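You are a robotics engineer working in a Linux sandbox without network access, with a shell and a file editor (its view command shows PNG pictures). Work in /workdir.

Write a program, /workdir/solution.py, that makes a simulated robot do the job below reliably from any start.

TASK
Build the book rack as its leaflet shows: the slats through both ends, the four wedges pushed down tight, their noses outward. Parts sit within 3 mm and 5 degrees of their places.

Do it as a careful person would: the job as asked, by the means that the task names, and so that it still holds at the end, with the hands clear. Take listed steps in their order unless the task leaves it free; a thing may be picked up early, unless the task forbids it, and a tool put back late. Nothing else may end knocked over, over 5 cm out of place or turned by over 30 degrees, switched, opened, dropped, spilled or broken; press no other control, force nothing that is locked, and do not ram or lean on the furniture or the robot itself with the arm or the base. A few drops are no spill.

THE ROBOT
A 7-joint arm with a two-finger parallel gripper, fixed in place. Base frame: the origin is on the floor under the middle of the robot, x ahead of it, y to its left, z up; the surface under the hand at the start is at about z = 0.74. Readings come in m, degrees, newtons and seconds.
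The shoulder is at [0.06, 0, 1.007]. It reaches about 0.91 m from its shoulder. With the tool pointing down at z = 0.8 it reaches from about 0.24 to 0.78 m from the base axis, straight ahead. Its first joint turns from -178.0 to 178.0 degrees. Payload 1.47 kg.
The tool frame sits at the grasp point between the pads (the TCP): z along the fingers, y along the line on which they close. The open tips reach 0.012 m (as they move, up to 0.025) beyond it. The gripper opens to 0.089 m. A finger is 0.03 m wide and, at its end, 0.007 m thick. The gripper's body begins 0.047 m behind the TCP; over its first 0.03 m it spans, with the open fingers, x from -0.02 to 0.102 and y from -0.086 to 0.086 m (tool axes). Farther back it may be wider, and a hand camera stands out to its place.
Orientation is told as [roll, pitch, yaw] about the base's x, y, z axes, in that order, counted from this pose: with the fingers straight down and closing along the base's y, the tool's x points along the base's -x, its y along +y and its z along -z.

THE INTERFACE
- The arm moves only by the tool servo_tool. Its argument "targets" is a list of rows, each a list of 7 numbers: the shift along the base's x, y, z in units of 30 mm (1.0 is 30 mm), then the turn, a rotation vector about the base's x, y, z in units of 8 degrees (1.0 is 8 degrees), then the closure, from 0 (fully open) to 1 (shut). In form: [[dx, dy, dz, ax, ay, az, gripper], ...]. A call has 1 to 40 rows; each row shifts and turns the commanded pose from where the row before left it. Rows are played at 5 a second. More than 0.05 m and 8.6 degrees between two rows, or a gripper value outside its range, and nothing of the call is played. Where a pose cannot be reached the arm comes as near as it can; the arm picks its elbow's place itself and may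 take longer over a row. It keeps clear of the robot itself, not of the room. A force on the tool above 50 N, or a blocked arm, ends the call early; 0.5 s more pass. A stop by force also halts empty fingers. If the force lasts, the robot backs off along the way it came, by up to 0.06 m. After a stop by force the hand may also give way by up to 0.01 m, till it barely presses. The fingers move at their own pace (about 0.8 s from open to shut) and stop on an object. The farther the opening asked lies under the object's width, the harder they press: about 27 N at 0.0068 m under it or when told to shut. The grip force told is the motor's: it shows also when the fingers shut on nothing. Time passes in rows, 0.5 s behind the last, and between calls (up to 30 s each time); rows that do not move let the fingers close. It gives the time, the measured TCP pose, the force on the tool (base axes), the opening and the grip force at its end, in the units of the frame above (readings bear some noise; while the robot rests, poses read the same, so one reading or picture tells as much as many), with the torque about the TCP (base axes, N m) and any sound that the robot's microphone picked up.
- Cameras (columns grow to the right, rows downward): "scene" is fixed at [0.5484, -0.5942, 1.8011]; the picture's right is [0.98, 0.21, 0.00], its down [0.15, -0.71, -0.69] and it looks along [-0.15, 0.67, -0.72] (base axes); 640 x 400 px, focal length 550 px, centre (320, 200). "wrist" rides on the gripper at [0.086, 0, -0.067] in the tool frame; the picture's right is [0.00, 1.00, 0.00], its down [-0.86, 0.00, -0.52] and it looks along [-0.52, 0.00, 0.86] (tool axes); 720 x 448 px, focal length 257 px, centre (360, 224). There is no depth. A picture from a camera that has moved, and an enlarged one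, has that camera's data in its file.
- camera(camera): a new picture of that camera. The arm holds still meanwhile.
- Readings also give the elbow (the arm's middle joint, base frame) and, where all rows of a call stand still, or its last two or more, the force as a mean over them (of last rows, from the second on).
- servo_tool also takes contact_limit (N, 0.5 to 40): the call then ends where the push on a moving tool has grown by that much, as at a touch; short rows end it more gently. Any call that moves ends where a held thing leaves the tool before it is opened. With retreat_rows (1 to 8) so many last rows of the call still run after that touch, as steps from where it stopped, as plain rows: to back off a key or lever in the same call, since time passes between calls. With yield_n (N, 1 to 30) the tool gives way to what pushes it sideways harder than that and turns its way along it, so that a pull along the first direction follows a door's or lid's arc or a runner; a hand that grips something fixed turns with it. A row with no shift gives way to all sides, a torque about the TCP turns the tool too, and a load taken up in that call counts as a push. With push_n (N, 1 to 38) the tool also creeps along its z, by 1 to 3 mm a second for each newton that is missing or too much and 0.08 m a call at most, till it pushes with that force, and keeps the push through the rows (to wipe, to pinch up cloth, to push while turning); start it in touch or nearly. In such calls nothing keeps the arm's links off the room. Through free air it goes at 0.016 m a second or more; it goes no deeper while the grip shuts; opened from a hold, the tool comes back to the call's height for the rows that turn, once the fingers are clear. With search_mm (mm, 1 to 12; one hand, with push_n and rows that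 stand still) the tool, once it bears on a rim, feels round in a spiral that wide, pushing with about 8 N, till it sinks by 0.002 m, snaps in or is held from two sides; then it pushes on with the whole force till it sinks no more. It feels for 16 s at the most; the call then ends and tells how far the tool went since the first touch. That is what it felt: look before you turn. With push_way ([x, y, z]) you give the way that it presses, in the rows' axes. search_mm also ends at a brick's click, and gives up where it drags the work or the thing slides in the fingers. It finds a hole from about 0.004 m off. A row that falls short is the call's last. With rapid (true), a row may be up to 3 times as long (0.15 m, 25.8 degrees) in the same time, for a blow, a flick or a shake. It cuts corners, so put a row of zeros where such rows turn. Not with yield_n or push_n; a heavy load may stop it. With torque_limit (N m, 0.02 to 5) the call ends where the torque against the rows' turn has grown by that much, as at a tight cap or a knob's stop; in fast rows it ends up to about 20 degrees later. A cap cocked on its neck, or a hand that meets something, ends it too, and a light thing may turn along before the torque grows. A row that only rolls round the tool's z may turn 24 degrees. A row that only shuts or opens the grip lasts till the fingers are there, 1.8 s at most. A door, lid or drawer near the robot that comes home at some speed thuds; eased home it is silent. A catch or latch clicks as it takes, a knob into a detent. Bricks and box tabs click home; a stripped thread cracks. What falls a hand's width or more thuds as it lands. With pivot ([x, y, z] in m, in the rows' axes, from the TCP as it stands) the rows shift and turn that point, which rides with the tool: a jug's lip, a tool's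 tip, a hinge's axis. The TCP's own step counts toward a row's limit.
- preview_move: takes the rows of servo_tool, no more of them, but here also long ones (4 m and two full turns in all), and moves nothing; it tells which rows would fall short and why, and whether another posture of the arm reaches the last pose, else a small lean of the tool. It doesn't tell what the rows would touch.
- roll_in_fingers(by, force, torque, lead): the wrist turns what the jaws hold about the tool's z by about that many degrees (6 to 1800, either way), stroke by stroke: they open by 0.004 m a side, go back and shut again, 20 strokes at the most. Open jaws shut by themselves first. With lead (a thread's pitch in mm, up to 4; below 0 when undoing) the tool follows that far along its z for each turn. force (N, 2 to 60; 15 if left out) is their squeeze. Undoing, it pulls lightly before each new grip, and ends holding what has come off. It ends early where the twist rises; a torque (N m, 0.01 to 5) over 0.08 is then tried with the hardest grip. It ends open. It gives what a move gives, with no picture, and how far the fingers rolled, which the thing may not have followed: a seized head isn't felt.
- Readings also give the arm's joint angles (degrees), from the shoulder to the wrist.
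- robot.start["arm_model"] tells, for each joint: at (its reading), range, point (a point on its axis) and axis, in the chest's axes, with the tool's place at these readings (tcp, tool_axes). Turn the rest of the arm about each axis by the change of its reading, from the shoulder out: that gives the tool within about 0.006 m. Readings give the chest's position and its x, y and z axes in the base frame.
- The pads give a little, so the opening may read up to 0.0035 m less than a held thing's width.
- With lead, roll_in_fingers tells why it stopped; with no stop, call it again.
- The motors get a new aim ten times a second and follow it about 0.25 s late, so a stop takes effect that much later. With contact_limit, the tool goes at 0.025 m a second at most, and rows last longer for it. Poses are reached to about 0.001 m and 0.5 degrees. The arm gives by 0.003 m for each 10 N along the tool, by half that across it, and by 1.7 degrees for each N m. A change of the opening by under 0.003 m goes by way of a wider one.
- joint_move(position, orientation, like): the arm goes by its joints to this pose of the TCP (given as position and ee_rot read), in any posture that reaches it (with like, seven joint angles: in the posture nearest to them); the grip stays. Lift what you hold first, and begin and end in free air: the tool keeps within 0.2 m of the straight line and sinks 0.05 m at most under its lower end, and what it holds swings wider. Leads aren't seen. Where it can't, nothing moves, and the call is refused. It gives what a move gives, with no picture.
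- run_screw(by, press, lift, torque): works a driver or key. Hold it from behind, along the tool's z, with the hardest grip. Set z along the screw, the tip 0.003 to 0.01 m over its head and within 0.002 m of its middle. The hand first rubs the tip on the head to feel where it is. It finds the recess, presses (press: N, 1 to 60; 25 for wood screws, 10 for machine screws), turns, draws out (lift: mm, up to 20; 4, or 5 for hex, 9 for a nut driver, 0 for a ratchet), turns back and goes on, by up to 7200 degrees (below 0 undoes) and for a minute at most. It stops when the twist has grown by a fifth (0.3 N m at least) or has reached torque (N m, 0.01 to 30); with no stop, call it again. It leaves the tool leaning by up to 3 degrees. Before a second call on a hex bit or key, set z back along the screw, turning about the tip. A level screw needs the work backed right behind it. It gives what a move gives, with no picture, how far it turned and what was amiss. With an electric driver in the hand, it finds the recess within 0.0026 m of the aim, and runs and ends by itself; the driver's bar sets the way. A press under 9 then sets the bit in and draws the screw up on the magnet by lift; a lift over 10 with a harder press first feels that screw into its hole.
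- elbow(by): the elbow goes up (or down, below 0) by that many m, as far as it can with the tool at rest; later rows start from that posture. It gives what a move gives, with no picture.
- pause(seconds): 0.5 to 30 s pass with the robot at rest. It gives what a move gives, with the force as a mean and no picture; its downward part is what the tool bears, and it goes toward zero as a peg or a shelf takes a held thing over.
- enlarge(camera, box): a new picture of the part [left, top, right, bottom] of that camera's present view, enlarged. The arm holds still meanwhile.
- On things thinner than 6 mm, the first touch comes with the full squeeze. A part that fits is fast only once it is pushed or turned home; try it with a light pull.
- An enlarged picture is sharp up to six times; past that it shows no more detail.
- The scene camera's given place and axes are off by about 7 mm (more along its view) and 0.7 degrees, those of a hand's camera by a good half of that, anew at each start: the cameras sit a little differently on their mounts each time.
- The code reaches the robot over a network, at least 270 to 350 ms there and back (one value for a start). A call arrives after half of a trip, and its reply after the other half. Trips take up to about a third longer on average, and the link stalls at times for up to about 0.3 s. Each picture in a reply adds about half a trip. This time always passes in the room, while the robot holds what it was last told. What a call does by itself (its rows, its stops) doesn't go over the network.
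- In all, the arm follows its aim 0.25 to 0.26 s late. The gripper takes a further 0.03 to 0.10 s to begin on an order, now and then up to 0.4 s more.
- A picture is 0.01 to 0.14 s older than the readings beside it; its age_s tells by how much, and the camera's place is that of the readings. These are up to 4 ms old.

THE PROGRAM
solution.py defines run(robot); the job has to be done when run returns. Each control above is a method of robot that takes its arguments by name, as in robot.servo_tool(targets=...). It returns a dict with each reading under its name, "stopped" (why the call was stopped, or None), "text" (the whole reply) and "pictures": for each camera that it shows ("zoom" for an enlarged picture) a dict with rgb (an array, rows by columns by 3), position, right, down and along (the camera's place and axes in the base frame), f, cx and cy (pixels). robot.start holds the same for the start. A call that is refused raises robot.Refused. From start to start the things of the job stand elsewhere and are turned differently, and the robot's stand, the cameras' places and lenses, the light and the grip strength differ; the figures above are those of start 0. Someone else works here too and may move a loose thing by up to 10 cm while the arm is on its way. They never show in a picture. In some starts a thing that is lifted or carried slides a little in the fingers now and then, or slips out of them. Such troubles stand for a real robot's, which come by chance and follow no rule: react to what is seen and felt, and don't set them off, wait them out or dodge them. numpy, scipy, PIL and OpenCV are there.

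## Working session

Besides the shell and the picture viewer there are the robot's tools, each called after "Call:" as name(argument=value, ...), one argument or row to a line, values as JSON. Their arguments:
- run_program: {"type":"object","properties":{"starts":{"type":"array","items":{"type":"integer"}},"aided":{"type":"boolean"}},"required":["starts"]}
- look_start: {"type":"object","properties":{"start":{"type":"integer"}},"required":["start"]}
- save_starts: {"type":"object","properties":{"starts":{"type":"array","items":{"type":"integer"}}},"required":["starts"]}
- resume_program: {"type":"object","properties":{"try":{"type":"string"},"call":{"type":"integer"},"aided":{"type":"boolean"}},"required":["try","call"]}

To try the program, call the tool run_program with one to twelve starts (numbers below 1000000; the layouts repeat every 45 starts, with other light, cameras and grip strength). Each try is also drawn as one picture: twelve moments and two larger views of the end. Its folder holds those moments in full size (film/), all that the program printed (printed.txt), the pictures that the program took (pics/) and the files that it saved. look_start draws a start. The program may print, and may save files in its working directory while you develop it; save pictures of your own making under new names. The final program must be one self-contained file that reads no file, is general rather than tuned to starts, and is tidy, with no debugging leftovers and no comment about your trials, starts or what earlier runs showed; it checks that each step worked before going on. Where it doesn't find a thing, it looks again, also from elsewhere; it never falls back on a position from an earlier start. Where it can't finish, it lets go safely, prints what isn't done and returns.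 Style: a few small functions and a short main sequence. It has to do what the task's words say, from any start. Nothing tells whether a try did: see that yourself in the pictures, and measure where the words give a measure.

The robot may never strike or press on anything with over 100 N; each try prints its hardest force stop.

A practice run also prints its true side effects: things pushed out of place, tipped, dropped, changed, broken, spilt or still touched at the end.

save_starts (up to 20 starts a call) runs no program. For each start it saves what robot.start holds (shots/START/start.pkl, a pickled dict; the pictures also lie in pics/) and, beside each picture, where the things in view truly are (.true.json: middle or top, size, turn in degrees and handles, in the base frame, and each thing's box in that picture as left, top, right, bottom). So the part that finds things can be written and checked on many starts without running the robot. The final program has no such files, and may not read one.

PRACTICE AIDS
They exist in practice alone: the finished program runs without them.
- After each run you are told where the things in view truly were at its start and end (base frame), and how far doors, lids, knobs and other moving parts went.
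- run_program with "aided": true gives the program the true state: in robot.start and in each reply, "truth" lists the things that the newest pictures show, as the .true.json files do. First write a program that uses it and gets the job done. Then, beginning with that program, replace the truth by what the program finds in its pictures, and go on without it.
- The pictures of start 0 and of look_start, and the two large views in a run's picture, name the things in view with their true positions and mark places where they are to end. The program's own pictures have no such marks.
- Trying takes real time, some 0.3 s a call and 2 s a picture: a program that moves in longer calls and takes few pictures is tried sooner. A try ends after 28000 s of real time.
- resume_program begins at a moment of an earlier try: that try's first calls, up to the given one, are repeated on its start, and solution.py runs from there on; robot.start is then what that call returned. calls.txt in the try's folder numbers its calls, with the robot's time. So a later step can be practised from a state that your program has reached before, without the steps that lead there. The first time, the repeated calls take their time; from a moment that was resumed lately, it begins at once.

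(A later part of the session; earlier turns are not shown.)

```bash
cd /workdir/dev; cat p1_shapes.py p2_vision.py
```

```text
"""Build the wedged book rack in the leaflet's order: end, slats, wedges, end, wedges.

Parts are found by fitting their known shapes to the edges in wrist pictures.
Lengths are in metres, angles in degrees, poses are 4 x 4 matrices in the base frame.
"""
import contextlib
import itertools

import cv2
import numpy as np
from scipy.optimize import least_squares
from scipy.spatial import ConvexHull, cKDTree
from scipy.spatial.transform import Rotation

TABLE = 0.74
MM = 0.001


# ---------------------------------------------------------------- poses

def pose(xyz=(0, 0, 0), roll=0, pitch=0, yaw=0):
    frame = np.eye(4)
    frame[:3, :3] = Rotation.from_euler("xyz", [roll, pitch, yaw], degrees=True).as_matrix()
    frame[:3, 3] = xyz
    return frame


def shift(x=0, y=0, z=0):
    return pose((x, y, z))


def twist(six):
    """The small motion given by a shift and a rotation vector."""
    frame = pose(six[:3])
    frame[:3, :3] = Rotation.from_rotvec(six[3:], degrees=True).as_matrix()
    return frame


def untwist(frame):
    return np.r_[frame[:3, 3], Rotation.from_matrix(frame[:3, :3]).as_rotvec(degrees=True)]


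def place(frame, points):
    return np.asarray(points) @ frame[:3, :3].T + frame[:3, 3]


def yaw_of(frame):
    return np.degrees(np.arctan2(frame[..., 1, 0], frame[..., 0, 0]))


def levelled(frame):
    return pose(frame[:3, 3], yaw=yaw_of(frame))


def both_ways(frame):
    return [frame, frame @ pose(yaw=180)]


def facing_like(frame, other):
    """Of a pose and its half turn, the one that points most like the other."""
    return max(both_ways(frame), key=lambda turned: turned[:3, 0] @ other[:3, 0])


def wrap(angle):
    return (angle + 180) % 360 - 180


def unit(vectors):
    return vectors / (np.linalg.norm(vectors, axis=-1, keepdims=True) + 1e-12)


inv = np.linalg.inv
norm = np.linalg.norm


# ---------------------------------------------------------------- shapes

SHARP, SMOOTH, OPENING, INLAY = range(4)


class Solid:
    """A union of convex pieces, each given by its corners."""

    def __init__(self, pieces):
        self.hulls = [ConvexHull(piece) for piece in pieces]
        self.planes = [np.unique(hull.equations.round(7), axis=0) for hull in self.hulls]
        self.corners = np.concatenate(pieces)

    def gap(self, points):
        """About how far each point is from the solid; negative inside."""
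        return np.min([(points @ p[:, :3].T + p[:, 3]).max(1) for p in self.planes], axis=0)

    def hides(self, eye, points):
        hidden = np.zeros(len(points), bool)
        for p in self.planes:
            rate = (points - eye) @ p[:, :3].T
            cross = -(p[:, :3] @ eye + p[:, 3]) / np.where(rate == 0, 1e-12, rate)
            enter = np.where(rate < 0, cross, 0).max(1)
            hidden |= enter < np.where(rate >= 0, cross, 1).min(1).clip(max=1)
        return hidden

    def filling(self, step):
        points = self.grid(step)
        return points[self.gap(points) < 0]

    def outline(self, step):
        return np.r_[self.corners[::1 + len(self.corners) // 100], self.filling(step)]

    def grid(self, step, margin=0.0):
        low, high = self.corners.min(0) - margin, self.corners.max(0) + margin
        axes = [np.linspace(a + MM, b - MM, int((b - a) / step) + 2) for a, b in zip(low, high)]
        return np.stack(np.meshgrid(*axes), -1).reshape(-1, 3)


class Shape(Solid):
    """A solid with its colours and with points along its edges and markings."""

    def __init__(self, name, pieces, colours, spacing, marks=(), lowest=-1.0):
        super().__init__(pieces)
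        self.name, self.colours = name, colours
        rows = np.concatenate([edge_points(*edge, spacing) for edge in self.hull_edges()])
        points, _, first, second, _ = rows[:, :15].reshape(-1, 5, 3).transpose(1, 0, 2)
        bare = [self.gap(points + 3e-4 * a - 1e-4 * unit(b - a * (a * b).sum(1)[:, None])) > 1e-4
                for a, b in ((first, second), (second, first))]
        rows = np.concatenate([rows[bare[0] & bare[1] & (points[:, 2] > lowest)]]
                              + [edge_points(*edge, spacing) for mark in marks for edge in mark])
        self.kind = rows[:, 15]
        self.points, self.along, self.first, self.second, self.inward = (
            rows[:, :15].reshape(-1, 5, 3).transpose(1, 0, 2))
        cloud = self.filling(0.003)
        self.cloud = cloud[cloud[:, 2] > lowest]
        self.middle = self.cloud.mean(0)

    def hull_edges(self):
        for hull in self.hulls:
            normals = hull.equations[:, :3]
            for i, neighbours in enumerate(hull.neighbors):
                for k, j in enumerate(neighbours):
                    bend = normals[i] @ normals[j]
                    if i < j and bend < 0.9999:
                        a, b = hull.points[np.delete(hull.simplices[i], k)]
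                        yield (a, b, normals[i], normals[j], -normals[i] - normals[j],
                               SHARP if bend < 0.7 else SMOOTH)


def edge_points(a, b, first, second, inward, kind, spacing):
    count = max(1, round(norm(b - a) / spacing))
    points = a + np.outer((np.arange(count) + 0.5) / count, b - a)
    return np.c_[points, np.tile(np.r_[unit(b - a), first, second, unit(inward), kind], (count, 1))]


def mark(outline, axis, level, kind):
    """The edges of a convex outline drawn on the face at that level of that axis."""
    corners = np.insert(outline[ConvexHull(outline).vertices], axis, level, axis=1)
    normal = np.eye(3)[axis] * np.sign(level)
    return [(a, b, normal, normal, corners.mean(0) - (a + b) / 2, kind)
            for a, b in zip(corners, np.roll(corners, 1, axis=0))]


def prism(outline, axis, low, high):
    return np.concatenate([np.insert(np.asarray(outline, float), axis, level, axis=1) for level in (low, high)])


def rectangle(a, b):
    return np.array([[u, v] for u in a for v in b], float)


def block(half_x, half_y, low, high):
    return prism(rectangle((-half_x, half_x), (-half_y, half_y)), 2, low, high)


def arc(centre, radius, angles):
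    angles = np.radians(angles)
    return np.asarray(centre) + radius * np.c_[np.cos(angles), np.sin(angles)]


END_HALF = 9 * MM           # half the thickness of an end
END_TOP = 124 * MM
MORTISE_Y, MORTISE_Z = 33 * MM, 45 * MM
SHOULDER, SLAT_TIP, SLAT_HALF = 80 * MM, 135 * MM, 6 * MM
HOLE_OUTER = 112.3 * MM     # the wall of a slat's hole on which the wedge bears
WEDGE_LENGTH = 64 * MM
HOLDER_HOLES = np.array([-82.5, -27.5, 27.5, 82.5]) * MM

WALNUT, CREAM, GREY, GREEN = [(0.47, 0.06)], [(0.28, 0.1)], [(0.15, -0.145)], [(0.0, 0.0)]
ORANGE, OAK = [(0.6, 0.26), (0.75, 0.36), (0.9, 0.46)], [(0.44, 0.37)]


def end_shape():
    """Origin on the table under the middle; x through the plate, z up."""
    hub, oval = np.array([0, 60]), np.array([1.04, 1])
    outlines = [rectangle((-67.4, 67.4), (8, 60)), arc((0, 0), 61, np.arange(-10, 191, 20)) * oval + hub]
    outlines += [arc(arc((0, 0), 50.1, [a])[0] * oval + hub, 15, a + np.arange(-60, 61, 20)) for a in range(0, 181, 20)]
    pieces = [prism(outline * MM, 0, -END_HALF, END_HALF) for outline in outlines]
    foot = np.array([(-44.8, 0.4), (44.8, 0.4), (44.8, 6.7), (12, 16.3), (-12, 16.3), (-44.8, 6.7)]) * MM
    pieces += [prism(foot, 1, side * 47.3 * MM, side * 64.7 * MM) for side in (-1, 1)]
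    marks = []
    for face in (-1, 1):
        for a in range(20, 161, 20):
            petal = np.r_[arc(arc(hub, 11.2, [a])[0], 1.1, [a - 97, a + 97]),
                          arc(arc(hub, 50, [a])[0], 6.1, a + np.linspace(-97, 97, 7))]
            marks.append(mark(petal * MM, 0, face * (END_HALF + 0.15 * MM), INLAY))
        for side in (-1, 1):
            mortise = rectangle((-15.2, 15.2), (-6.05, 6.05)) * MM + (side * MORTISE_Y, MORTISE_Z)
            marks.append(mark(mortise, 0, face * END_HALF, OPENING))
    return Shape("an end", pieces, WALNUT, 4 * MM, marks)


def slat_shape():
    """Origin in the middle; x along the slat, z through its thickness."""
    pieces = [block(SHOULDER, 0.021, -SLAT_HALF, SLAT_HALF)]
    marks = []
    for side in (-1, 1):
        pieces.append(np.r_[prism(rectangle((-15, 15), (-6, 6)) * MM, 0, side * 0.07, side * 0.125),
                            prism(rectangle((-10.3, 10.3), (-2, 2)) * MM, 0, side * 0.13, side * SLAT_TIP)])
        hole = rectangle((side * 0.096, side * HOLE_OUTER), (-6.5 * MM, 6.5 * MM))
        marks += [mark(hole, 2, face * SLAT_HALF, OPENING) for face in (-1, 1)]
    return Shape("a slat", pieces, ORANGE, 3 * MM, marks)


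def wedge_shape(shown=1.0):
    """Origin at the top of the flat back; x towards the nose, z up. Only so much of its length shows."""
    shank = np.array([(0, 0), (16.3, 0), (16.3, -17), (10.7, -62), (9.4, -63.8), (1.2, -63.8), (0, -62)]) * MM
    nose = arc((16.3, -8.4), 8.4, np.linspace(-90, 90, 10)) * MM
    pieces = [prism(outline, 1, -5.9 * MM, 5.9 * MM) for outline in (shank, nose)]
    return Shape("a wedge", pieces, CREAM, 1.5 * MM, lowest=-shown)


def holder_shape():
    """The bar in whose holes the wedges wait. Origin on its top; y along it."""
    marks = [mark(rectangle((-7, 7), (-6.5, 6.5)) * MM + (0, y), 2, 1e-6, OPENING) for y in HOLDER_HOLES]
    return Shape("the wedges' holder", [block(0.0192, 0.1068, -0.03, 0)], OAK, 4 * MM, marks)


def fingertip(opening):
    """How far the fingers reach beyond the TCP."""
    return 0.025 - 2.75 * (opening - 0.02) ** 2


def hand_solid(opening, camera=True):
    """Fingers, links, body and camera, in the tool frame."""
    tip, face = fingertip(opening), opening / 2
    pieces = [prism(rectangle((-0.021, 0.104 if camera else 0.025), (-0.045, 0.045)), 2, -0.047, -0.1),
              prism(rectangle((-0.075, 0.05), (-0.05, 0.05)), 2, -0.085, -0.3)]
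    finger = np.array([(0, 0), (7.5, 0), (12, -18), (12, -50), (0, -50)]) * MM + (face, tip)
    links = np.r_[np.array([(3, -41), (14, -41), (43, -75)]) * MM + (face, tip), [(face + 0.043, -0.08), (0.005, -0.08)]]
    for side in (-1, 1):
        pieces += [prism(finger * (side, 1), 0, -0.0155, 0.0155), prism(links * (side, 1), 0, -0.019, 0.019)]
    return Solid(pieces)


END, SLAT, WEDGE, WEDGE_HEAD = end_shape(), slat_shape(), wedge_shape(), wedge_shape(0.031)
HOLDER = holder_shape()
SLAT_BOARD = Shape("the slats' board", [block(0.09, 0.15, 0, 0.009)], GREY, 6 * MM)
RAILS = Shape("the rails", [block(0.075, 0.005, 0.009, 0.021) + (0, y, 0) for y in (-0.06, 0.06)], OAK, 6 * MM)
WEDGE_BOARD = Shape("the wedges' board", [block(0.1, 0.14, -0.039, -0.03) + (-0.062, 0.0175, 0)], GREY, 6 * MM)


# ---------------------------------------------------------------- vision

def log_colour(rgb):
    return np.log(rgb.astype(np.float32) + 6)


def chroma(colour):
    return np.stack([colour[..., 0] - colour[..., 1], colour[..., 1] - colour[..., 2]], -1)


def table_tint(rgb):
    """The chroma of the green table top; all colours are told relative to it."""
    tints = chroma(log_colour(cv2.blur(rgb, (5, 5)))).reshape(-1, 2)
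    return np.median(tints[(tints[:, 0] < -0.1) & (tints[:, 1] > 0)], axis=0)


def camera_pose(picture):
    frame = pose(picture["position"])
    frame[:3, :3] = Rotation.from_matrix(np.c_[picture["right"], picture["down"], picture["along"]]).as_matrix()
    return frame


class Lens:
    """What is learnt about a camera: the error of its told pose, and its colour cast."""

    def __init__(self, tint=(0, 0)):
        self.error, self.tint = np.eye(4), tint


class View:
    """A picture, with the (solid, pose) pairs that are known to stand in the way."""

    def __init__(self, picture, lens, tool=None, blockers=()):
        self.lens, self.tool, self.blockers = lens, tool, list(blockers)
        self.told = camera_pose(picture)
        self.rgb, self.f = picture["rgb"], picture["f"]
        self.centre = np.array([picture["cx"], picture["cy"]]) - 0.5

    @property
    def camera(self):
        return self.told @ self.lens.error

    def project(self, points):
        local = place(inv(self.camera), points)
        return self.f * local[..., :2] / local[..., 2:].clip(0.01) + self.centre

    def shows(self, points, border=4):
        pixels = self.project(points)
        shown = ((pixels > border) & (pixels < np.array(self.rgb.shape[1::-1]) - border)).all(1)
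        for solid, frame in self.blockers:
            shown &= ~solid.hides(place(inv(frame), self.camera[:3, 3]), place(inv(frame), points))
        return shown

    def mask(self, things):
        """An image that is 1 where one of those (solid, pose) pairs shows."""
        image = np.zeros(self.rgb.shape[:2], np.uint8)
        for solid, frame in things:
            for hull in solid.hulls:
                cv2.fillConvexPoly(image, cv2.convexHull(np.int32(self.project(place(frame, hull.points)).round())), 1)
        return np.float32(cv2.dilate(image, np.ones((5, 5))))

    def sample(self, image, points):
        """What an image of this view holds at an array of points; 0 outside it."""
        return cv2.remap(image, np.float32(self.project(points)), None, cv2.INTER_LINEAR)

    def likeness(self, colour, colours):
        """From 0 to 1: how well each colour agrees with one of those."""
        tint = chroma(colour) - self.lens.tint
        return np.max([np.exp(-((tint - c) ** 2).sum(-1) / (2 * 0.11 ** 2)) for c in colours], axis=0)


class Profiles:
    """The edge strength along short lines across each edge point of a shape that a view shows."""
    HALF = 12

    def __init__(self, shape, frame, view, reach, blockers):
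        eye = place(inv(frame), view.camera[:3, 3])
        sight = unit(eye - shape.points)
        facing = np.array([(sight * normal).sum(1) for normal in (shape.first, shape.second)])
        rim = (facing.max(0) > 0) & (facing.min(0) <= 0.02)
        inner = (facing.min(0) > 0.15) & (shape.kind != SMOOTH)
        chosen = np.flatnonzero((rim & (shape.kind <= SMOOTH)) | inner)
        chosen = chosen[~shape.hides(eye, shape.points[chosen] + 0.6 * MM * sight[chosen])]
        chosen = chosen[view.shows(place(frame, shape.points[chosen]))]
        for solid, other in blockers:
            local = inv(other) @ frame
            chosen = chosen[~solid.hides(place(local, eye), place(local, shape.points[chosen] + MM * sight[chosen]))]
        self.view, self.points = view, shape.points[chosen]
        self.pixels = view.project(place(frame, self.points))
        along, inward = (view.project(place(frame, self.points + 1e-4 * way[chosen])) - self.pixels
                         for way in (shape.along, shape.inward))
        self.normal = unit(along)[:, ::-1] * (1, -1)
        self.normal *= np.where((self.normal * inward).sum(1) > 0, -1, 1)[:, None]
        self.scale = view.f / max(place(inv(view.camera) @ frame, shape.middle)[2], 0.07)
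        self.step = max(0.6, reach * self.scale / self.HALF)
        self.rim, self.kind = rim[chosen], shape.kind[chosen]
        self.strength = self.measure(shape) if len(chosen) else np.zeros((0, 2 * self.HALF + 1))

    def measure(self, shape):
        image = cv2.GaussianBlur(self.view.rgb.astype(np.float32), (0, 0), 0.6 * self.step)
        out = self.normal[:, None] * (np.arange(-self.HALF - 2, self.HALF + 3) * self.step)[:, None]
        side = self.normal[:, None, ::-1] * (1, -1) * max(1.5, self.step)
        colour = np.mean([cv2.remap(image, np.float32(self.pixels[:, None] + out + k * side), None,
                                    cv2.INTER_LINEAR, borderMode=cv2.BORDER_REPLICATE) for k in (-1, 0, 1)], axis=0)
        logs = log_colour(colour)
        change = (colour[:, 3:-1] - colour[:, 1:-3]) / (6 + (colour[:, 4:] + colour[:, :-4]) / 2)
        light = change.mean(-1)
        strength = np.hypot(light, 2 * norm(change - light[..., None], axis=-1))
        like = self.view.likeness(logs, shape.colours)
        inside, outside = like[:, :-4], like[:, 4:]
        weight = np.where(self.rim[:, None], 0.1 + np.sqrt(inside) * (1 - 0.8 * outside),
                          0.1 + 0.6 * np.sqrt(np.maximum(inside, outside)))
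        strength *= np.where(self.kind[:, None] == INLAY, light < 0, weight)
        return strength / (strength + 0.1)

    def offsets(self, frame):
        """Where the points lie on their lines, in steps, with the shape at that pose."""
        return ((self.view.project(place(frame, self.points)) - self.pixels) * self.normal).sum(1) / self.step

    def peaks(self, near, width):
        """The strongest edge near those offsets, and how strong it is."""
        s = self.strength
        steps = np.arange(1 - self.HALF, self.HALF)
        summit = (s[:, 1:-1] >= s[:, :-2]) & (s[:, 1:-1] >= s[:, 2:])
        value = s[:, 1:-1] * summit * np.exp(-0.5 * ((steps - near[:, None]) / width) ** 2)
        rows, best = np.arange(len(s)), value.argmax(1)
        a, b, c = (1 / (1 - s[rows, best + k]) for k in range(3))
        return steps[best] + np.clip((a - c) / (2 * (a - 2 * b + c) - 1e-9), -0.5, 0.5), value[rows, best]


class Fit:
    """The pose, near a guess, at which a shape's edges best agree with some views.

    spread tells how far the guess may be off: in mm along, and in degrees about, the axes of `about`.
    score is the mean strength of the edges where the shape then has them.
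    """

    def __init__(self, shape, guess, views, spread, about=None, blockers=()):
        self.shape, self.guess = shape, guess
        self.about = guess if about is None else about
        self.spread = np.array(spread) * [MM, MM, MM, 1, 1, 1]
        self.off, self.score, self.lines = np.zeros(6), 0.0, []
        size = norm(place(inv(self.about) @ guess, shape.cloud[::7]), axis=1).mean()
        reach = 2.5 * max(self.spread[:3].max(), np.radians(self.spread[3:].max()) * size)
        share, random = 1.0, np.random.default_rng(0)
        for _ in range(6):
            self.lines = [Profiles(shape, self.pose, view, reach * share, blockers) for view in views]
            self.lines = [line for line in self.lines if len(line.points) >= 8]
            if not self.lines:
                return
            self.improve(share, random)
            share = max(share / 2.2, 0.8 * MM / reach)
        self.edges = [line.peaks(line.offsets(self.pose), 1.2 + 0.25 * MM * line.scale / line.step)
                      for line in self.lines]
        self.score = np.concatenate([value for _, value in self.edges]).mean()

    @property
    def pose(self):
        return self.posed(self.off)

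    def posed(self, off):
        return self.about @ twist(off * self.spread) @ inv(self.about) @ self.guess

    def improve(self, share, random):
        """A random search over the profiles, then weighted least squares on the nearest edges."""
        slope = np.concatenate([np.array([line.offsets(self.posed(self.off + 0.01 * axis)) * 100
                                          for axis in np.eye(6)]).T for line in self.lines])
        strength = np.pad(np.concatenate([line.strength for line in self.lines]), ((0, 0), (1, 1)))
        rows, step = np.arange(len(slope))[:, None], np.zeros(6)
        for scatter in share * np.array([1.0, 0.6, 0.35, 0.2]):
            trials = np.r_[[step], step + scatter * random.standard_normal((500, 6))]
            columns = np.rint(slope @ trials.T + Profiles.HALF + 1).astype(int).clip(0, 2 * Profiles.HALF + 2)
            step = trials[np.argmax(strength[rows, columns].mean(0) - 0.002 * ((self.off + trials) ** 2).sum(1))]
        splits = np.cumsum([len(line.points) for line in self.lines])[:-1]
        for width in (2.0, 1.5, 1.5):
            near = slope @ step
            found, value = np.concatenate([line.peaks(part, width) for line, part
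                                           in zip(self.lines, np.split(near, splits))], axis=1)
            weighted = slope.T * 0.3 * value ** 2 / (1 + (found - near) ** 2)
            step = np.linalg.solve(weighted @ slope + np.eye(6), weighted @ found - self.off)
        self.off = self.off + step


def best_fit(fits, least=0.33, enough=0.45):
    """The first of some fits that is good enough, else the best that will do, else None."""
    best = None
    for fit in fits:
        if fit.score > (best.score if best else least):
            best = fit
        if fit.score > enough:
            break
    return best


def calibrate(lens, fits):
    """Find the camera's error from single-view fits of one thing that was seen from several sides."""
    def residuals(x):
        lens.error = twist(x[:6] * scale)
        parts = [x[:6] / [5, 5, 8, 0.5, 0.5, 0.5], x[6:] / 20]
        for fit in fits:
            line, (found, value) = fit.lines[0], fit.edges[0]
            misses = (line.offsets(first @ twist(x[6:] * scale)) - found) * line.step / line.scale
            parts.append(misses / (0.3 * MM) * value * 4 / norm(value))
        return np.concatenate(parts)

    scale, first = np.array([MM, MM, MM, 1, 1, 1]), fits[0].pose
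    x = least_squares(residuals, np.r_[untwist(lens.error) / scale, np.zeros(6)], loss="soft_l1", f_scale=0.5).x
    lens.error = twist(x[:6] * scale)
    return first @ twist(x[6:] * scale)
```

```bash
cd /workdir/dev; cat p3_arm.py p4_survey.py p5_plan.py
```

```text
# ---------------------------------------------------------------- the arm

DOWN = pose(pitch=180)
SHOULDER_AT = np.array([0.06, 0.0, 1.007])
FULL_OPENING = 0.089


class Trouble(Exception):
    """A step went wrong; looking again may mend it."""


class Slip(Trouble):
    """The load has left the fingers."""


def tool_pose(xyz, yaw, pitch=0, roll=0):
    """The fingers point down; yaw is the heading along which the wrist camera looks."""
    return pose(xyz, roll, pitch, yaw) @ DOWN


def bearing(points):
    return np.degrees(np.arctan2(points[..., 1] - SHOULDER_AT[1], points[..., 0] - SHOULDER_AT[0]))


def radius(points):
    return norm((points - SHOULDER_AT)[..., :2], axis=-1)


def wrist_of(tool):
    return tool[..., :3, 3] - 0.2468 * tool[..., :3, 2]


def wrist_turn(tool):
    """About what the last joint reads at that pose."""
    return wrap(bearing(wrist_of(tool)) - 180 - yaw_of(tool @ DOWN))


def reach_left(tool):
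    """How much farther out the arm could hold that pose."""
    arm, axis = wrist_of(tool) - SHOULDER_AT, tool[..., :3, 2]
    return 0.6488 - np.hypot((arm * axis).sum(-1), norm(np.cross(arm, axis), axis=-1) - 0.076)


def drawn_in(tool):
    """That pose, or the first one on the way to the robot that is within reach."""
    for _ in range(3):
        tool = pose(min(reach_left(tool) - 0.005, 0) * unit((tool[:3, 3] - SHOULDER_AT) * (1, 1, 0))) @ tool
    return tool


def coordinates(tool):
    """Place, yaw, pitch and roll of a tool pose, with the yaw wound as the wrist can reach it."""
    roll, pitch, _ = Rotation.from_matrix((tool @ DOWN)[:3, :3]).as_euler("xyz", degrees=True)
    return np.r_[tool[:3, 3], bearing(wrist_of(tool)) - 180 - wrist_turn(tool), pitch, roll]


def difference(goal, frame):
    """The shift, and the turn about the base's axes, that bring a frame to a goal."""
    return np.r_[goal[:3, 3] - frame[:3, 3], untwist(goal @ inv(frame))[3:]]


def moved(frame, six):
    result = twist(six) @ frame
    result[:3, 3] = frame[:3, 3] + six[:3]
    return result


class Arm:
    def __init__(self, robot):
        self.robot, self.reading, self.closure = robot, robot.start, 0.0
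        self.aim = self.tool
        self.mount = inv(self.tool) @ camera_pose(robot.start["pictures"]["wrist"])
        self.lens = Lens()

    @property
    def tool(self):
        return pose(self.reading["position"], *self.reading["ee_rot"]) @ DOWN

    def play(self, frames, **limits):
        """Pass through the frames; tells whether one of the limits ended that early."""
        rows = [[*map(float, difference(b, a) / ([0.03] * 3 + [8] * 3)), self.closure]
                for a, b in zip([self.aim] + frames, frames)]
        for first in range(0, len(rows), 40):
            self.reading = self.robot.servo_tool(targets=rows[first:first + 40], **limits)
            stopped = self.reading["stopped"] or ("out of reach" if "out of reach" in self.reading["text"] else "")
            if stopped:
                self.aim = self.tool
                if limits and "as much as was asked" in stopped:
                    return True
                raise Slip("it slipped out of the fingers") if "left the tool" in stopped else Trouble(stopped)
        self.aim = self.tool if "push_n" in limits else frames[-1]
        return False

    def follow(self, path, speed=0.2, rest=0, **limits):
        """Go along a path of coordinates, easing in and out, then stand still for some rows."""
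        steps = np.diff(path, axis=0)
        rows = np.cumsum(np.r_[0, np.maximum(5 * norm(steps[:, :3], axis=1) / speed, norm(steps[:, 3:], axis=1) / 8.3)])
        count = int(1.57 * rows[-1]) + 1
        times = rows[-1] * np.r_[(1 - np.cos(np.pi * np.arange(1, count + 1) / count)) / 2, np.ones(rest)]
        path = np.transpose([np.interp(times, rows, column) for column in np.transpose(path)])
        return self.play([drawn_in(tool_pose(c[:3], *c[3:])) for c in path], **limits)

    def move(self, goal, speed=0.2, rest=0, **limits):
        return self.follow([coordinates(self.aim), coordinates(goal)], speed, rest, **limits)

    def rise(self, by, speed=0.1, **limits):
        return self.move(shift(z=by) @ self.aim, speed, **limits)

    def swing(self, goal):
        """Go there through free air and arrive with the elbow up."""
        like = [bearing(wrist_of(goal)), 0, 0, 100, 0, 80, wrist_turn(goal)]
        turn = Rotation.from_matrix((goal @ DOWN)[:3, :3]).as_euler("xyz", degrees=True)
        try:
            self.reading = self.robot.joint_move(position=goal[:3, 3].tolist(), orientation=turn.tolist(),
                                                 like=list(map(float, like)))
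            self.aim = self.tool
        except self.robot.Refused:
            self.move(goal)

    def settle(self, goal, tolerance=(1, 1, 1)):
        """Take out what friction in the joints leaves between the tool and its goal; in mm along the tool's axes."""
        for _ in range(8):
            error = difference(goal, self.tool)
            askew = norm(error[3:]) > 0.6
            if (np.abs(error[:3] @ goal[:3, :3]) < np.array(tolerance) * MM).all() and not askew:
                return
            self.play([moved(self.aim, error * np.repeat([0.6, askew], 3))])

    def go(self, goal, tolerance=(1, 1, 1)):
        self.move(goal, 0.06)
        self.settle(goal, tolerance)

    def set_opening(self, opening):
        self.closure = float(np.clip(1 - opening / FULL_OPENING, 0, 1))
        self.play([self.aim] * 2)

    def view(self, picture):
        tool = camera_pose(picture) @ inv(self.mount)
        return View(picture, self.lens, tool, [(hand_solid(self.reading["width"], camera=False), tool)])

    def wide_view(self):
        return self.view(self.robot.camera(camera="wrist")["pictures"]["wrist"])

    def close_view(self, points):
        """An enlarged picture of the part of the wrist camera's view that holds those points."""
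        wide = self.robot.start["pictures"]["wrist"]
        size = np.array(wide["rgb"].shape[1::-1])
        local = place(inv(self.tool @ self.mount @ self.lens.error), points)
        pixels = np.clip(wide["f"] * local[:, :2] / local[:, 2:].clip(0.01) + size / 2, 0, size)
        half = size / 2 * np.clip((np.ptp(pixels, axis=0) / size).max() * 1.1, 1 / 6, 1)
        middle = np.clip((pixels.min(0) + pixels.max(0)) / 2, half, size - half)
        box = [int(round(edge)) for edge in np.r_[middle - half, middle + half]]
        return self.view(self.robot.enlarge(camera="wrist", box=box)["pictures"]["zoom"])

    def facing(self, target, distance, yaw, down, pitch=0):
        """The tool pose that has the camera so far from the target, looking so many degrees down at it."""
        tool = tool_pose(np.zeros(3), yaw, pitch)
        eye = target - distance * pose(pitch=down, yaw=yaw)[:3, 0]
        return tool_pose(eye - (tool @ self.mount)[:3, 3], yaw, pitch)


# ---------------------------------------------------------------- the survey

CELL, PROBES = 0.004, 120
PLAN = np.stack(np.meshgrid(*[np.arange(-0.3, 0.95, CELL)] * 2, [0.0], indexing="ij"), -1)[:, :, 0]


def cells(points):
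    index = np.rint((points[..., :2] - PLAN[0, 0, :2]) / CELL).astype(int).clip(0, len(PLAN) - 1)
    return index[..., 0], index[..., 1]


def stamped(plan, spots, offsets, layers=0):
    """By spot and offset, what a plan (or a stack of plans) holds at each offset from each spot."""
    stride = len(PLAN)
    steps = np.rint(offsets[:, :2] / CELL).astype(int) @ (stride, 1) + layers * stride ** 2
    return plan.take(np.ravel_multi_index(cells(spots), PLAN.shape[:2])[:, None] + steps, mode="clip")


def grown(plan, by):
    size = 2 * round(by / CELL) + 1
    return cv2.dilate(np.float32(plan), cv2.getStructuringElement(cv2.MORPH_ELLIPSE, (size, size)))


def distance_to(mask):
    return np.minimum(CELL * cv2.distanceTransform(np.uint8(~mask), cv2.DIST_L2, 5), 1)


def spanned(indices):
    """The convex part of the plan that those cells span."""
    hull = cv2.convexHull(np.int32(indices)[:, ::-1].copy())
    return cv2.fillConvexPoly(np.zeros(PLAN.shape[:2], np.uint8), hull, 1) > 0


def relief(things):
    """How high above the table those (shape, pose) pairs stand in each cell."""
    height = np.zeros(PLAN.shape[:2])
    for shape, frame in things:
        points = place(frame, shape.cloud)
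        np.maximum.at(height, cells(points), points[:, 2] + MM - TABLE)
    return height


def some(points, count):
    """A choice of those points that favours the outlying ones."""
    weights = ((points - points.mean(0))[:, :2] ** 2).sum(1)
    weights += 0.3 * weights.mean()
    return np.random.default_rng(0).choice(points, count, p=weights / weights.sum())


class Survey:
    """Views of the table from several places, and the things found in them so far."""

    def __init__(self, views):
        self.views, self.things = views, []
        self.colours = [log_colour(cv2.GaussianBlur(view.rgb, (3, 3), 0)) for view in views]
        like, seen = self.plans(GREEN, [TABLE])
        green = cv2.morphologyEx(np.uint8((like * seen).max(0)[0] > 0.35), cv2.MORPH_OPEN, np.ones((3, 3)))
        _, patches, stats, _ = cv2.connectedComponentsWithStats(green)
        self.bare = (green > 0) & (stats[patches, cv2.CC_STAT_AREA] > 0.08 ** 2 / CELL ** 2)
        inner = np.argwhere(distance_to(~self.bare) > 0.02)
        if not len(inner):
            raise Trouble("the table is not to be seen")
        self.table = grown(spanned(inner), 0.02) > 0
        self.air = spanned(np.r_[inner, np.c_[cells(np.array([(-0.3, 0), (0, -0.3), (0.9, -0.3)]))]]) & ~self.table
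        self.known = self.bare | self.air

    def add(self, shape, frame):
        self.things.append((shape, frame))
        self.known |= grown(relief(self.things[-1:]), 0.016) > 0
        return frame

    def remove(self, frame):
        self.things = [thing for thing in self.things if thing[1] is not frame]

    def plans(self, colours, heights):
        """By view, height and cell: how like those colours it looks, and whether it is seen at all."""
        plans = []
        for view, colour in zip(self.views, self.colours):
            image = np.dstack([view.likeness(colour, colours), 1 - view.mask(view.blockers + self.things)])
            plans.append([view.sample(np.float32(image), PLAN + (0, 0, z)) for z in heights])
        return np.moveaxis(plans, -1, 0)

    def likeness(self, shape, frame):
        """From 0 to 1: how far a shape at that pose has its colour in the views that show it."""
        points = place(frame, shape.cloud[shape.gap(shape.cloud) < -0.004])
        return np.median([view.sample(np.float32(view.likeness(colour, shape.colours)), points[None]).mean()
                          for view, colour in zip(self.views, self.colours) if view.shows(points).all()] or [0])

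    def guesses(self, shape, rests, turn=180):
        """Poses, the best first, in which a shape has its colour inside it and not beside it."""
        shell = shape.grid(0.004, 0.012)
        shell = shell[np.abs(shape.gap(shell) - 0.008) < 0.004]
        probes = []
        for rest in rests:
            inside, outside = place(rest, some(shape.cloud, PROBES)), place(rest, shell)
            beside = np.abs(outside[:, 2] - inside[:, 2].mean()) < np.abs(inside[:, 2] - inside[:, 2].mean()).max()
            probes.append(np.r_[inside, some(outside[beside], PROBES)])
        heights = np.arange(np.min(probes, (0, 1))[2] + 0.004, np.max(probes, (0, 1))[2] + 0.004, 0.008)
        like, seen = self.plans(shape.colours, heights)
        shown = seen.sum(0) > 1.5
        volume = np.exp((np.log(like + 0.05) * seen).sum(0) / (seen.sum(0) + 1e-3)) * shown
        spots = PLAN[::2, ::2][(self.table & (grown(volume.max(0), 0.02) > 0.3))[::2, ::2]]
        rows = []
        for rest, points in zip(rests, probes):
            layers = np.abs(points[:, 2:] - heights).argmin(1)
            for yaw in range(0, turn, 6):
                total, count = (stamped(plan, spots, place(pose(yaw=yaw), points), layers).reshape(-1, 2, PROBES).sum(2)
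                                for plan in (volume, shown))
                scores = total / (count + 0.15 * PROBES) @ (1, -0.7)
                rows += [(scores[k], spots[k], yaw, rest) for k in np.argsort(-scores)[:50]]
        rows.sort(key=lambda row: -row[0])
        for _ in range(6):
            if rows:
                _, spot, yaw, rest = rows[0]
                yield pose(spot, yaw=yaw) @ rest
                rows = [row for row in rows if norm(row[1] - spot) > 0.02 or abs(wrap(360 / turn * (row[2] - yaw))) > 40]

    def find(self, shape, rests, spread, hints=(), turn=180):
        """The pose of one more thing of that shape, which is at one of the hints or lies in one of the rests."""
        hints = [hint for hint in hints if all(norm((hint - frame)[:3, 3]) > 0.02 for _, frame in self.things)]
        guesses = itertools.chain(hints, self.guesses(shape, [shift(z=TABLE) @ rest for rest in rests], turn))
        fit = best_fit(Fit(shape, guess, self.views, spread, blockers=self.things) for guess in guesses)
        if fit is None:
            raise Trouble(f"{shape.name} is not to be seen")
        return self.add(shape, fit.pose)

    def heights(self, without=()):
        """How high it is in each cell without the things at those poses. What is unknown rises steeply."""
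        rest = [thing for thing in self.things if not any(thing[1] is frame for frame in without)]
        return np.maximum(relief(rest), np.minimum(3 * distance_to(self.known), 0.27))


# ---------------------------------------------------------------- where things go

def patch(x, y):
    """A lattice of points over a rectangle."""
    xs, ys = (np.linspace(low, high, int((high - low) / 0.025) + 2) for low, high in (x, y))
    return np.array([(u, v, 0) for u in xs for v in ys])


# In the rack's frame, which is the first end's with x along the slats:
FLOOR = patch((-0.05, 0.284), (-0.066, 0.066))      # what the parts stand on
PATH = patch((-0.05, 0.322), (-0.066, 0.066))       # what the parts pass over
ROOM = patch((-0.165, 0.35), (-0.105, 0.105))       # what the hand passes over
STATIONS = [(x, y, heading) for x, heading in ((-0.035, 0), (0.09, 180), (0.213, 180)) for y in (-MORTISE_Y, MORTISE_Y)]
ZONE = {END: ROOM, SLAT: PATH, WEDGE: FLOOR}
SPARE = 0.006


def crowding(gap, wanted):
    """What a gap costs: nothing when it is as wide as wanted, and much when it is too narrow."""
    return np.clip(1 - gap / wanted, 0, 1) ** 2 + 1000 * np.clip(SPARE - gap, 0, None) / SPARE


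def strain(tool):
    """What it costs to hold the tool so: nothing while that is well within the arm's reach and the wrist's range."""
    slack = 176 - np.abs(wrist_turn(tool)) - 100 * (1 + tool[..., 2, 2])
    return crowding(reach_left(tool) - 0.005, 0.015) + crowding(slack * MM, 0.03) + crowding(radius(wrist_of(tool)) - 0.25, 0.05)


def cheapest(allowed, cost):
    """Of the poses on the allowed cells, turned anyhow, the one that costs least; and that cost."""
    coarse, options = PLAN[::2, ::2][allowed[::2, ::2]], []
    costs = np.array([cost(coarse, pose(yaw=yaw)) for yaw in range(0, 360, 6)])
    for turn in np.argsort(costs.min(1))[:8]:
        spots = PLAN[allowed & (norm(PLAN - coarse[costs[turn].argmin()], axis=-1) < 0.02)]
        for yaw in 6 * turn + np.arange(-3, 3):
            fine = cost(spots, pose(yaw=yaw))
            options.append((pose(spots[fine.argmin()] + (0, 0, TABLE), yaw=yaw), fine.min()))
    return min(options, key=lambda option: option[1])


def gap_to(shape, frame):
    return distance_to(relief([(shape, frame)]) > 0)


def in_the_way(shape, frame, rack):
    return gap_to(shape, frame)[cells(place(rack, ZONE[shape]))].min() < SPARE


def choose_site(survey, ends, slats):
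    """Where to stand the first end, so that there is room to build and little has to be put aside."""
    fixed = survey.heights(ends + slats)
    needs = [(distance_to(fixed > 0), FLOOR, 0.03), (distance_to(fixed > 0.013), PATH, 0.02),
             (distance_to(fixed > 0.08), ROOM, 0.03), (distance_to(~survey.table), FLOOR, 0.07)]
    to_ends, to_slats = ([gap_to(shape, frame) for frame in frames] for shape, frames in ((END, ends), (SLAT, slats)))

    def cost(spots, turn):
        def gap(plan, zone):
            return stamped(plan, spots, place(turn, zone)).min(1)

        total = sum(crowding(gap(plan, zone), wanted) for plan, zone, wanted in needs)
        total += np.min([2 * crowding(gap(plan, ROOM), 0.03).clip(max=1) for plan in to_ends], axis=0)
        for plan, slat in zip(to_slats, slats):
            total += 2 * crowding(gap(plan, PATH), 0.03).clip(max=1)
            total += np.clip((0.16 - norm((spots - slat[:3, 3])[:, :2], axis=1)) / 0.05, 0, 1)
        for x, y, heading in STATIONS:
            points = spots + place(turn, (x, y, 0))
            slack = np.abs(wrap(yaw_of(turn) + heading - bearing(points)))
            total += crowding((slack - 6) * MM, 0.03) + crowding(0.71 - radius(points), 0.07)
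        return total + crowding(0.742 - radius(spots + place(turn, (0.288, 0, 0))), 0.05)

    site, cost = cheapest(survey.table & (radius(PLAN) < 0.72), cost)
    if cost > 100:
        raise Trouble("there is no room to build")
    return site


def choose_parking(survey, shape, frame, rest, tool, site):
    """A level place off the site where a part, lying in that rest, can be picked up again with the tool so."""
    heights = survey.heights([frame])
    taken = (grown(heights, CELL) - heights > 0.003) | (heights > 0.014) | ~survey.table
    level = distance_to(taken | (grown(spanned(np.c_[cells(place(site, ZONE[shape]))]), 0.008) > 0))
    corners, hand = place(rest, shape.corners), place(rest @ tool, hand_solid(0.06).outline(0.03))
    footprint, around = patch(*np.transpose([corners.min(0), corners.max(0)])[:2]), grown(heights, 0.02)

    def cost(spots, turn):
        tools = np.tile(shift(z=TABLE) @ turn @ rest @ tool, (len(spots), 1, 1))
        tools[:, :3, 3] += spots
        room = (hand[:, 2] + heights[cells(spots)][:, None] - stamped(around, spots, place(turn, hand))).min(1)
        return (crowding(stamped(level, spots, place(turn, footprint)).min(1), 0.025) + 1000 * (room < -0.002)
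                + 2 * strain(tools) + norm((spots - frame[:3, 3])[:, :2], axis=1))

    spot, cost = cheapest(survey.table & (np.abs(radius(PLAN) - 0.55) < 0.17), cost)
    if cost > 100:
        raise Trouble(f"there is no room to put {shape.name} down")
    return shift(z=heights[cells(spot[:3, 3])]) @ spot @ rest


def clearance(heights, points):
    """How far the lowest of some points is above what stands under it."""
    return (points[..., 2] - TABLE - heights[cells(points)]).min(-1)


def route(start, goal, body, heights, hazard):
    """The way from above one tool pose to another on which a body clears the heights, yet stays low."""
    a, b = coordinates(start), coordinates(goal)
    share = np.linspace(0, 1, 41)[:, None]
    bulge, ways = share * (1 - share), []
    for haste in (-1, 0, 1):
        line = a + (share + haste * bulge * np.repeat([0, 1], 3)) * (b - a)
        turned = np.array([place(tool_pose(np.zeros(3), *c[3:]), body) for c in line])
        for bend in itertools.product([0, -0.04, 0.04, -0.09, 0.09, -0.16, 0.16], repeat=2):
            path = line + 4 * bulge * np.r_[bend, 0, 0, 0, 0]
            path[:, 2] -= clearance(heights, turned + path[:, None, :3]).clip(max=0)
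            steps = np.diff(path, axis=0)
            run = np.cumsum(np.r_[0, norm(steps[:, :2], axis=1) + 2 * MM * norm(steps[:, 3:], axis=1)])
            path[:, 2] = (path[:, 2] - np.abs(run - run[:, None])).max(1)
            spots = path[:, :3]
            awkward = (np.clip(np.abs(radius(spots) - 0.49) - 0.2, 0, None) + hazard[cells(spots)]
                       + 0.01 * np.clip(np.abs(bearing(spots) - 180 - path[:, 3]) - 168, 0, None))
            ways.append((spots[:, 2].mean() + 0.3 * spots[:, 2].max() + 0.1 * run[-1] + 10 * awkward.mean(), path))
    return min(ways, key=lambda way: way[0])[1]
```

```bash
cd /workdir/dev; cat p6_hand.py
```

```text
# ---------------------------------------------------------------- picking, carrying, putting down

class Grip:
    """A way to hold a part, with the variants from which the handiest is taken.

    base, in the part's frame, lies between the fingertips, with its x away from the camera.
    The fingers come down from the hover height at the given opening, and go to the closed one.
    """

    def __init__(self, base, width, opening, hover, closed=0.0, turns=(0,), offsets=(0,), pitches=(0,), rolls=(0,)):
        self.base, self.width, self.opening, self.hover, self.closed = base, width, opening, hover, closed
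        self.variants = list(itertools.product(turns, offsets, pitches, rolls))

    def tool(self, offset=0.0, pitch=0, roll=0):
        lift = 0.0155 * abs(np.sin(np.radians(pitch)))
        return self.base @ tool_pose((offset, 0, lift), 0, pitch, roll) @ shift(z=-fingertip(self.width))


END_GRIP = Grip(pose((0, 0, 0.058), yaw=90), 0.018, 0.05, 0.075, turns=(0, 180), pitches=(0, -8, 8), rolls=(0, -4, 4))
SLAT_GRIP, STARTED_SLAT_GRIP = (
    Grip(shift(z=-0.0045), 0.042, 0.06, 0.1, 0.0403, turns, (0, -0.015, 0.015, -0.03, 0.03), (0, -5, 5, -10, 10), (0, -4, 4))
    for turns in ((0, 180), (0,)))
WEDGE_GRIP = Grip(pose((0.0215, 0, -0.0268), yaw=180), 0.012, 0.04, 0.06, rolls=(0, -3, 3, -6, 6, -9, 9))


def fallen_grip(wedge, pitch, yaw=0):
    """A grip on the head of a wedge that lies, with the hand leaning so far towards the head."""
    width = 0.0247 if abs(wedge[2, 1]) > 0.7 else 0.012
    ground = place(wedge, WEDGE.corners[WEDGE.corners[:, 2] > -0.02])[:, 2].min()
    base = pose((*place(wedge, (0.012, 0, -0.009))[:2], ground + MM), yaw=yaw_of(wedge @ pose(pitch=-90)))
    return Grip(inv(wedge) @ base @ pose((-0.011, 0, 0), yaw=yaw), width, width + 0.016, 0.06, pitches=[pitch])


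class Hand:
    """The arm among the things of the latest survey, with the part that it holds."""

    def __init__(self, robot):
        self.arm, self.survey = Arm(robot), None
        self.load = self.grip = None
        self.held = None        # the load's pose in the tool frame
        self.origin = None      # where the load may be put back; None once it is engaged in the rack

    @property
    def carried(self):
        return self.arm.tool @ self.held

    def others(self, frame):
        """The things that may hide the one at that pose."""
        things = [thing for thing in self.survey.things if thing[1] is not frame]
        return things + [(self.load, self.carried)] if self.load else things

    def sight(self, shape, frame, spread, view=None, about=None):
        """Correct a thing's pose, in place, from a close view."""
        view = view or self.arm.close_view(place(frame, shape.cloud))
        fit = Fit(shape, frame.copy(), [view], spread, about, self.others(frame))
        if fit.score < 0.38:
            raise Trouble(f"{shape.name} is not where it was")
        frame[:] = fit.pose

    def sight_load(self, view=None):
        """See how the load sits in the fingers."""
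        view = view or self.arm.close_view(place(self.carried, self.load.corners))
        fit = best_fit(Fit(self.load, view.tool @ self.held, [view], [slide, 0.4, slide, 0.4, slide, 0.4],
                           view.tool @ shift(z=0.015)) for slide in (1.5, 4, 10))
        if fit is None:
            raise Trouble(f"{self.load.name} is not in the fingers as it was")
        self.held = inv(view.tool) @ fit.pose

    def travel(self, goal, rest=2):
        """Go round or over everything to that tool pose, or to as near above it as is clear."""
        body, heights = hand_solid(self.arm.reading["width"]).outline(0.025), self.survey.heights()
        if self.load:
            body = np.r_[body, place(self.held, self.load.outline(0.012))]
            heights, hazard = grown(heights, 0.014) + 0.016, np.clip(0.07 - distance_to(~self.survey.table), 0, None)
        else:
            heights, hazard = grown(heights, 0.02).clip(END_TOP + 0.01) + 0.02, 0 * heights
        path = route(self.arm.aim, goal, body, heights, hazard)
        if path[0, 2] > self.arm.aim[2, 3] + MM:
            self.arm.rise(path[0, 2] - self.arm.aim[2, 3])
        self.arm.follow(path, 0.16 if self.load else 0.22, rest)

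    def inspect(self, target, distance, turn, down, pitch=0):
        """Bring the camera to look at a point; turn tells how far it is from facing the robot."""
        self.travel(drawn_in(self.arm.facing(target, distance, bearing(target) + 180 + turn, down, pitch)))

    def carry(self, frame):
        self.travel(frame @ inv(self.held))
        self.sight_load()

    def tightness(self, opening, without):
        """A function that tells what it costs to bring the hand, so far open, to a tool pose."""
        hand, heights = hand_solid(opening).outline(0.012), self.survey.heights(without)
        margins = [(grown(heights, by), weight) for by, weight in ((0.002, 200), (0.01, 3), (0.02, 1))]
        return lambda tool: strain(tool) + sum(weight * (clearance(plan, place(tool, hand)) < -0.002)
                                               for plan, weight in margins)

    def choose_grip(self, frame, grip, goals):
        """The variant of a grip that best suits a part and one of its goals, after its cost."""
        cost, options = self.tightness(grip.opening, [frame]), []
        for turn, offset, pitch, roll in grip.variants:
            at_goal = min((strain(goal @ grip.tool(offset, pitch)) for goal in goals), default=0)
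            options.append((cost(frame @ pose(yaw=turn) @ grip.tool(offset, pitch, roll)) + at_goal
                            + abs(offset) / 0.015 + abs(pitch) / 6 + abs(roll) / 2, turn, offset, pitch, roll))
        return min(options)

    def pick(self, shape, frame, grip, goals=()):
        arm = self.arm
        cost, turn, offset, pitch, roll = self.choose_grip(frame, grip, goals)
        if cost > 100:
            raise Trouble(f"the hand cannot get at {shape.name}")
        frame[:] = frame @ pose(yaw=turn)
        arm.set_opening(grip.opening)
        hover = shift(z=grip.hover) @ frame @ grip.tool(offset, pitch, roll)
        self.travel(hover, rest=0)
        arm.move(hover, rest=2)
        self.sight(WEDGE_HEAD if grip is WEDGE_GRIP else shape, frame, [2, 2, 1.5, 1.5, 1.5, 2.5])
        tool = frame @ grip.tool(offset, pitch, roll)
        arm.move(shift(z=grip.hover - 0.03) @ tool, 0.1)
        if arm.move(tool, 0.05, contact_limit=6) and arm.tool[2, 3] > tool[2, 3] + 0.003:
            raise Trouble(f"the fingers met something on their way to {shape.name}")
        arm.settle(tool)
        arm.set_opening(max(grip.closed, grip.width - MM) if roll and shape is WEDGE else grip.closed)
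        if abs(arm.reading["width"] - grip.width) > 0.004 or arm.reading["gripper_force"] < 2:
            raise Trouble(f"the fingers missed {shape.name}")
        self.survey.remove(frame)
        self.load, self.grip, self.held, self.origin = shape, grip, inv(grip.tool(offset, pitch)), frame
        if roll and shape is WEDGE:
            arm.rise(0.034, 0.04)
            arm.set_opening(grip.closed)

    def turn_for(self, goal):
        """Count the load, which is alike both ways, as held the way that suits the wrist at the goal."""
        def cost(held):
            tool = goal @ inv(held)
            return strain(tool) + 0.002 * abs(coordinates(tool)[3] - coordinates(self.arm.aim)[3])

        self.held = min(both_ways(self.held), key=cost)

    def lower(self, frame):
        """Bring the load down until it bears, about at that pose."""
        self.arm.go(shift(z=0.005) @ frame @ inv(self.held))
        self.arm.rise(-0.009, 0.02, contact_limit=3)

    def release(self, rise):
        """Let go of the load and draw the fingers up; returns where it was left."""
        frame, self.load = self.survey.add(self.load, self.carried), None
        self.arm.set_opening(self.grip.width + 0.012)
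        self.arm.rise(rise)
        return frame

    def put(self, goal):
        if self.load is not WEDGE:
            self.turn_for(goal)
        self.carry(goal)
        self.lower(goal)
        return self.release(self.grip.hover)

    def feed(self, over, tolerance):
        """Bring the wedge's tip just over a hole and lower it; tells whether it went in."""
        self.arm.settle(over @ inv(self.held), tolerance)
        self.arm.rise(-0.014, 0.02, contact_limit=3)
        went_in = (over - self.carried)[2, 3] > 0.009
        if not went_in:
            self.arm.move(over @ inv(self.held), 0.04, rest=1)
        return went_in

    def stow(self, goal):
        """Stand the wedge in a hole of the holder."""
        over = goal @ shift(z=0.033)
        self.carry(over)
        self.arm.move(over @ inv(self.held), 0.06)
        for dither in np.r_[[(0, 0)], arc((0, 0), MM, (90, 270, 0, 180)), arc((0, 0), 2 * MM, range(0, 360, 45))]:
            if self.feed(over @ shift(*dither), (0.6, 0.4, 0.6)):
                self.arm.rise(-0.008, 0.02, contact_limit=3)
                return self.release(0.04)
        raise Trouble("the wedge does not go into the holder")

    def let_go(self, trouble):
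        """Put the load back, or else down where it is, and draw the open hand up."""
        if self.load and self.origin is not None and not isinstance(trouble, Slip):
            try:
                (self.stow if self.grip is WEDGE_GRIP else self.put)(self.origin)
            except Trouble as further:
                with contextlib.suppress(Trouble):
                    if not isinstance(further, Slip):
                        self.arm.rise(TABLE - place(self.carried, self.load.corners)[:, 2].min(), contact_limit=3)
        self.load = None
        for step, size in ((self.arm.set_opening, min(self.arm.reading["width"] + 0.014, 0.06)), (self.arm.rise, 0.08)):
            with contextlib.suppress(Trouble):
                step(size)
```

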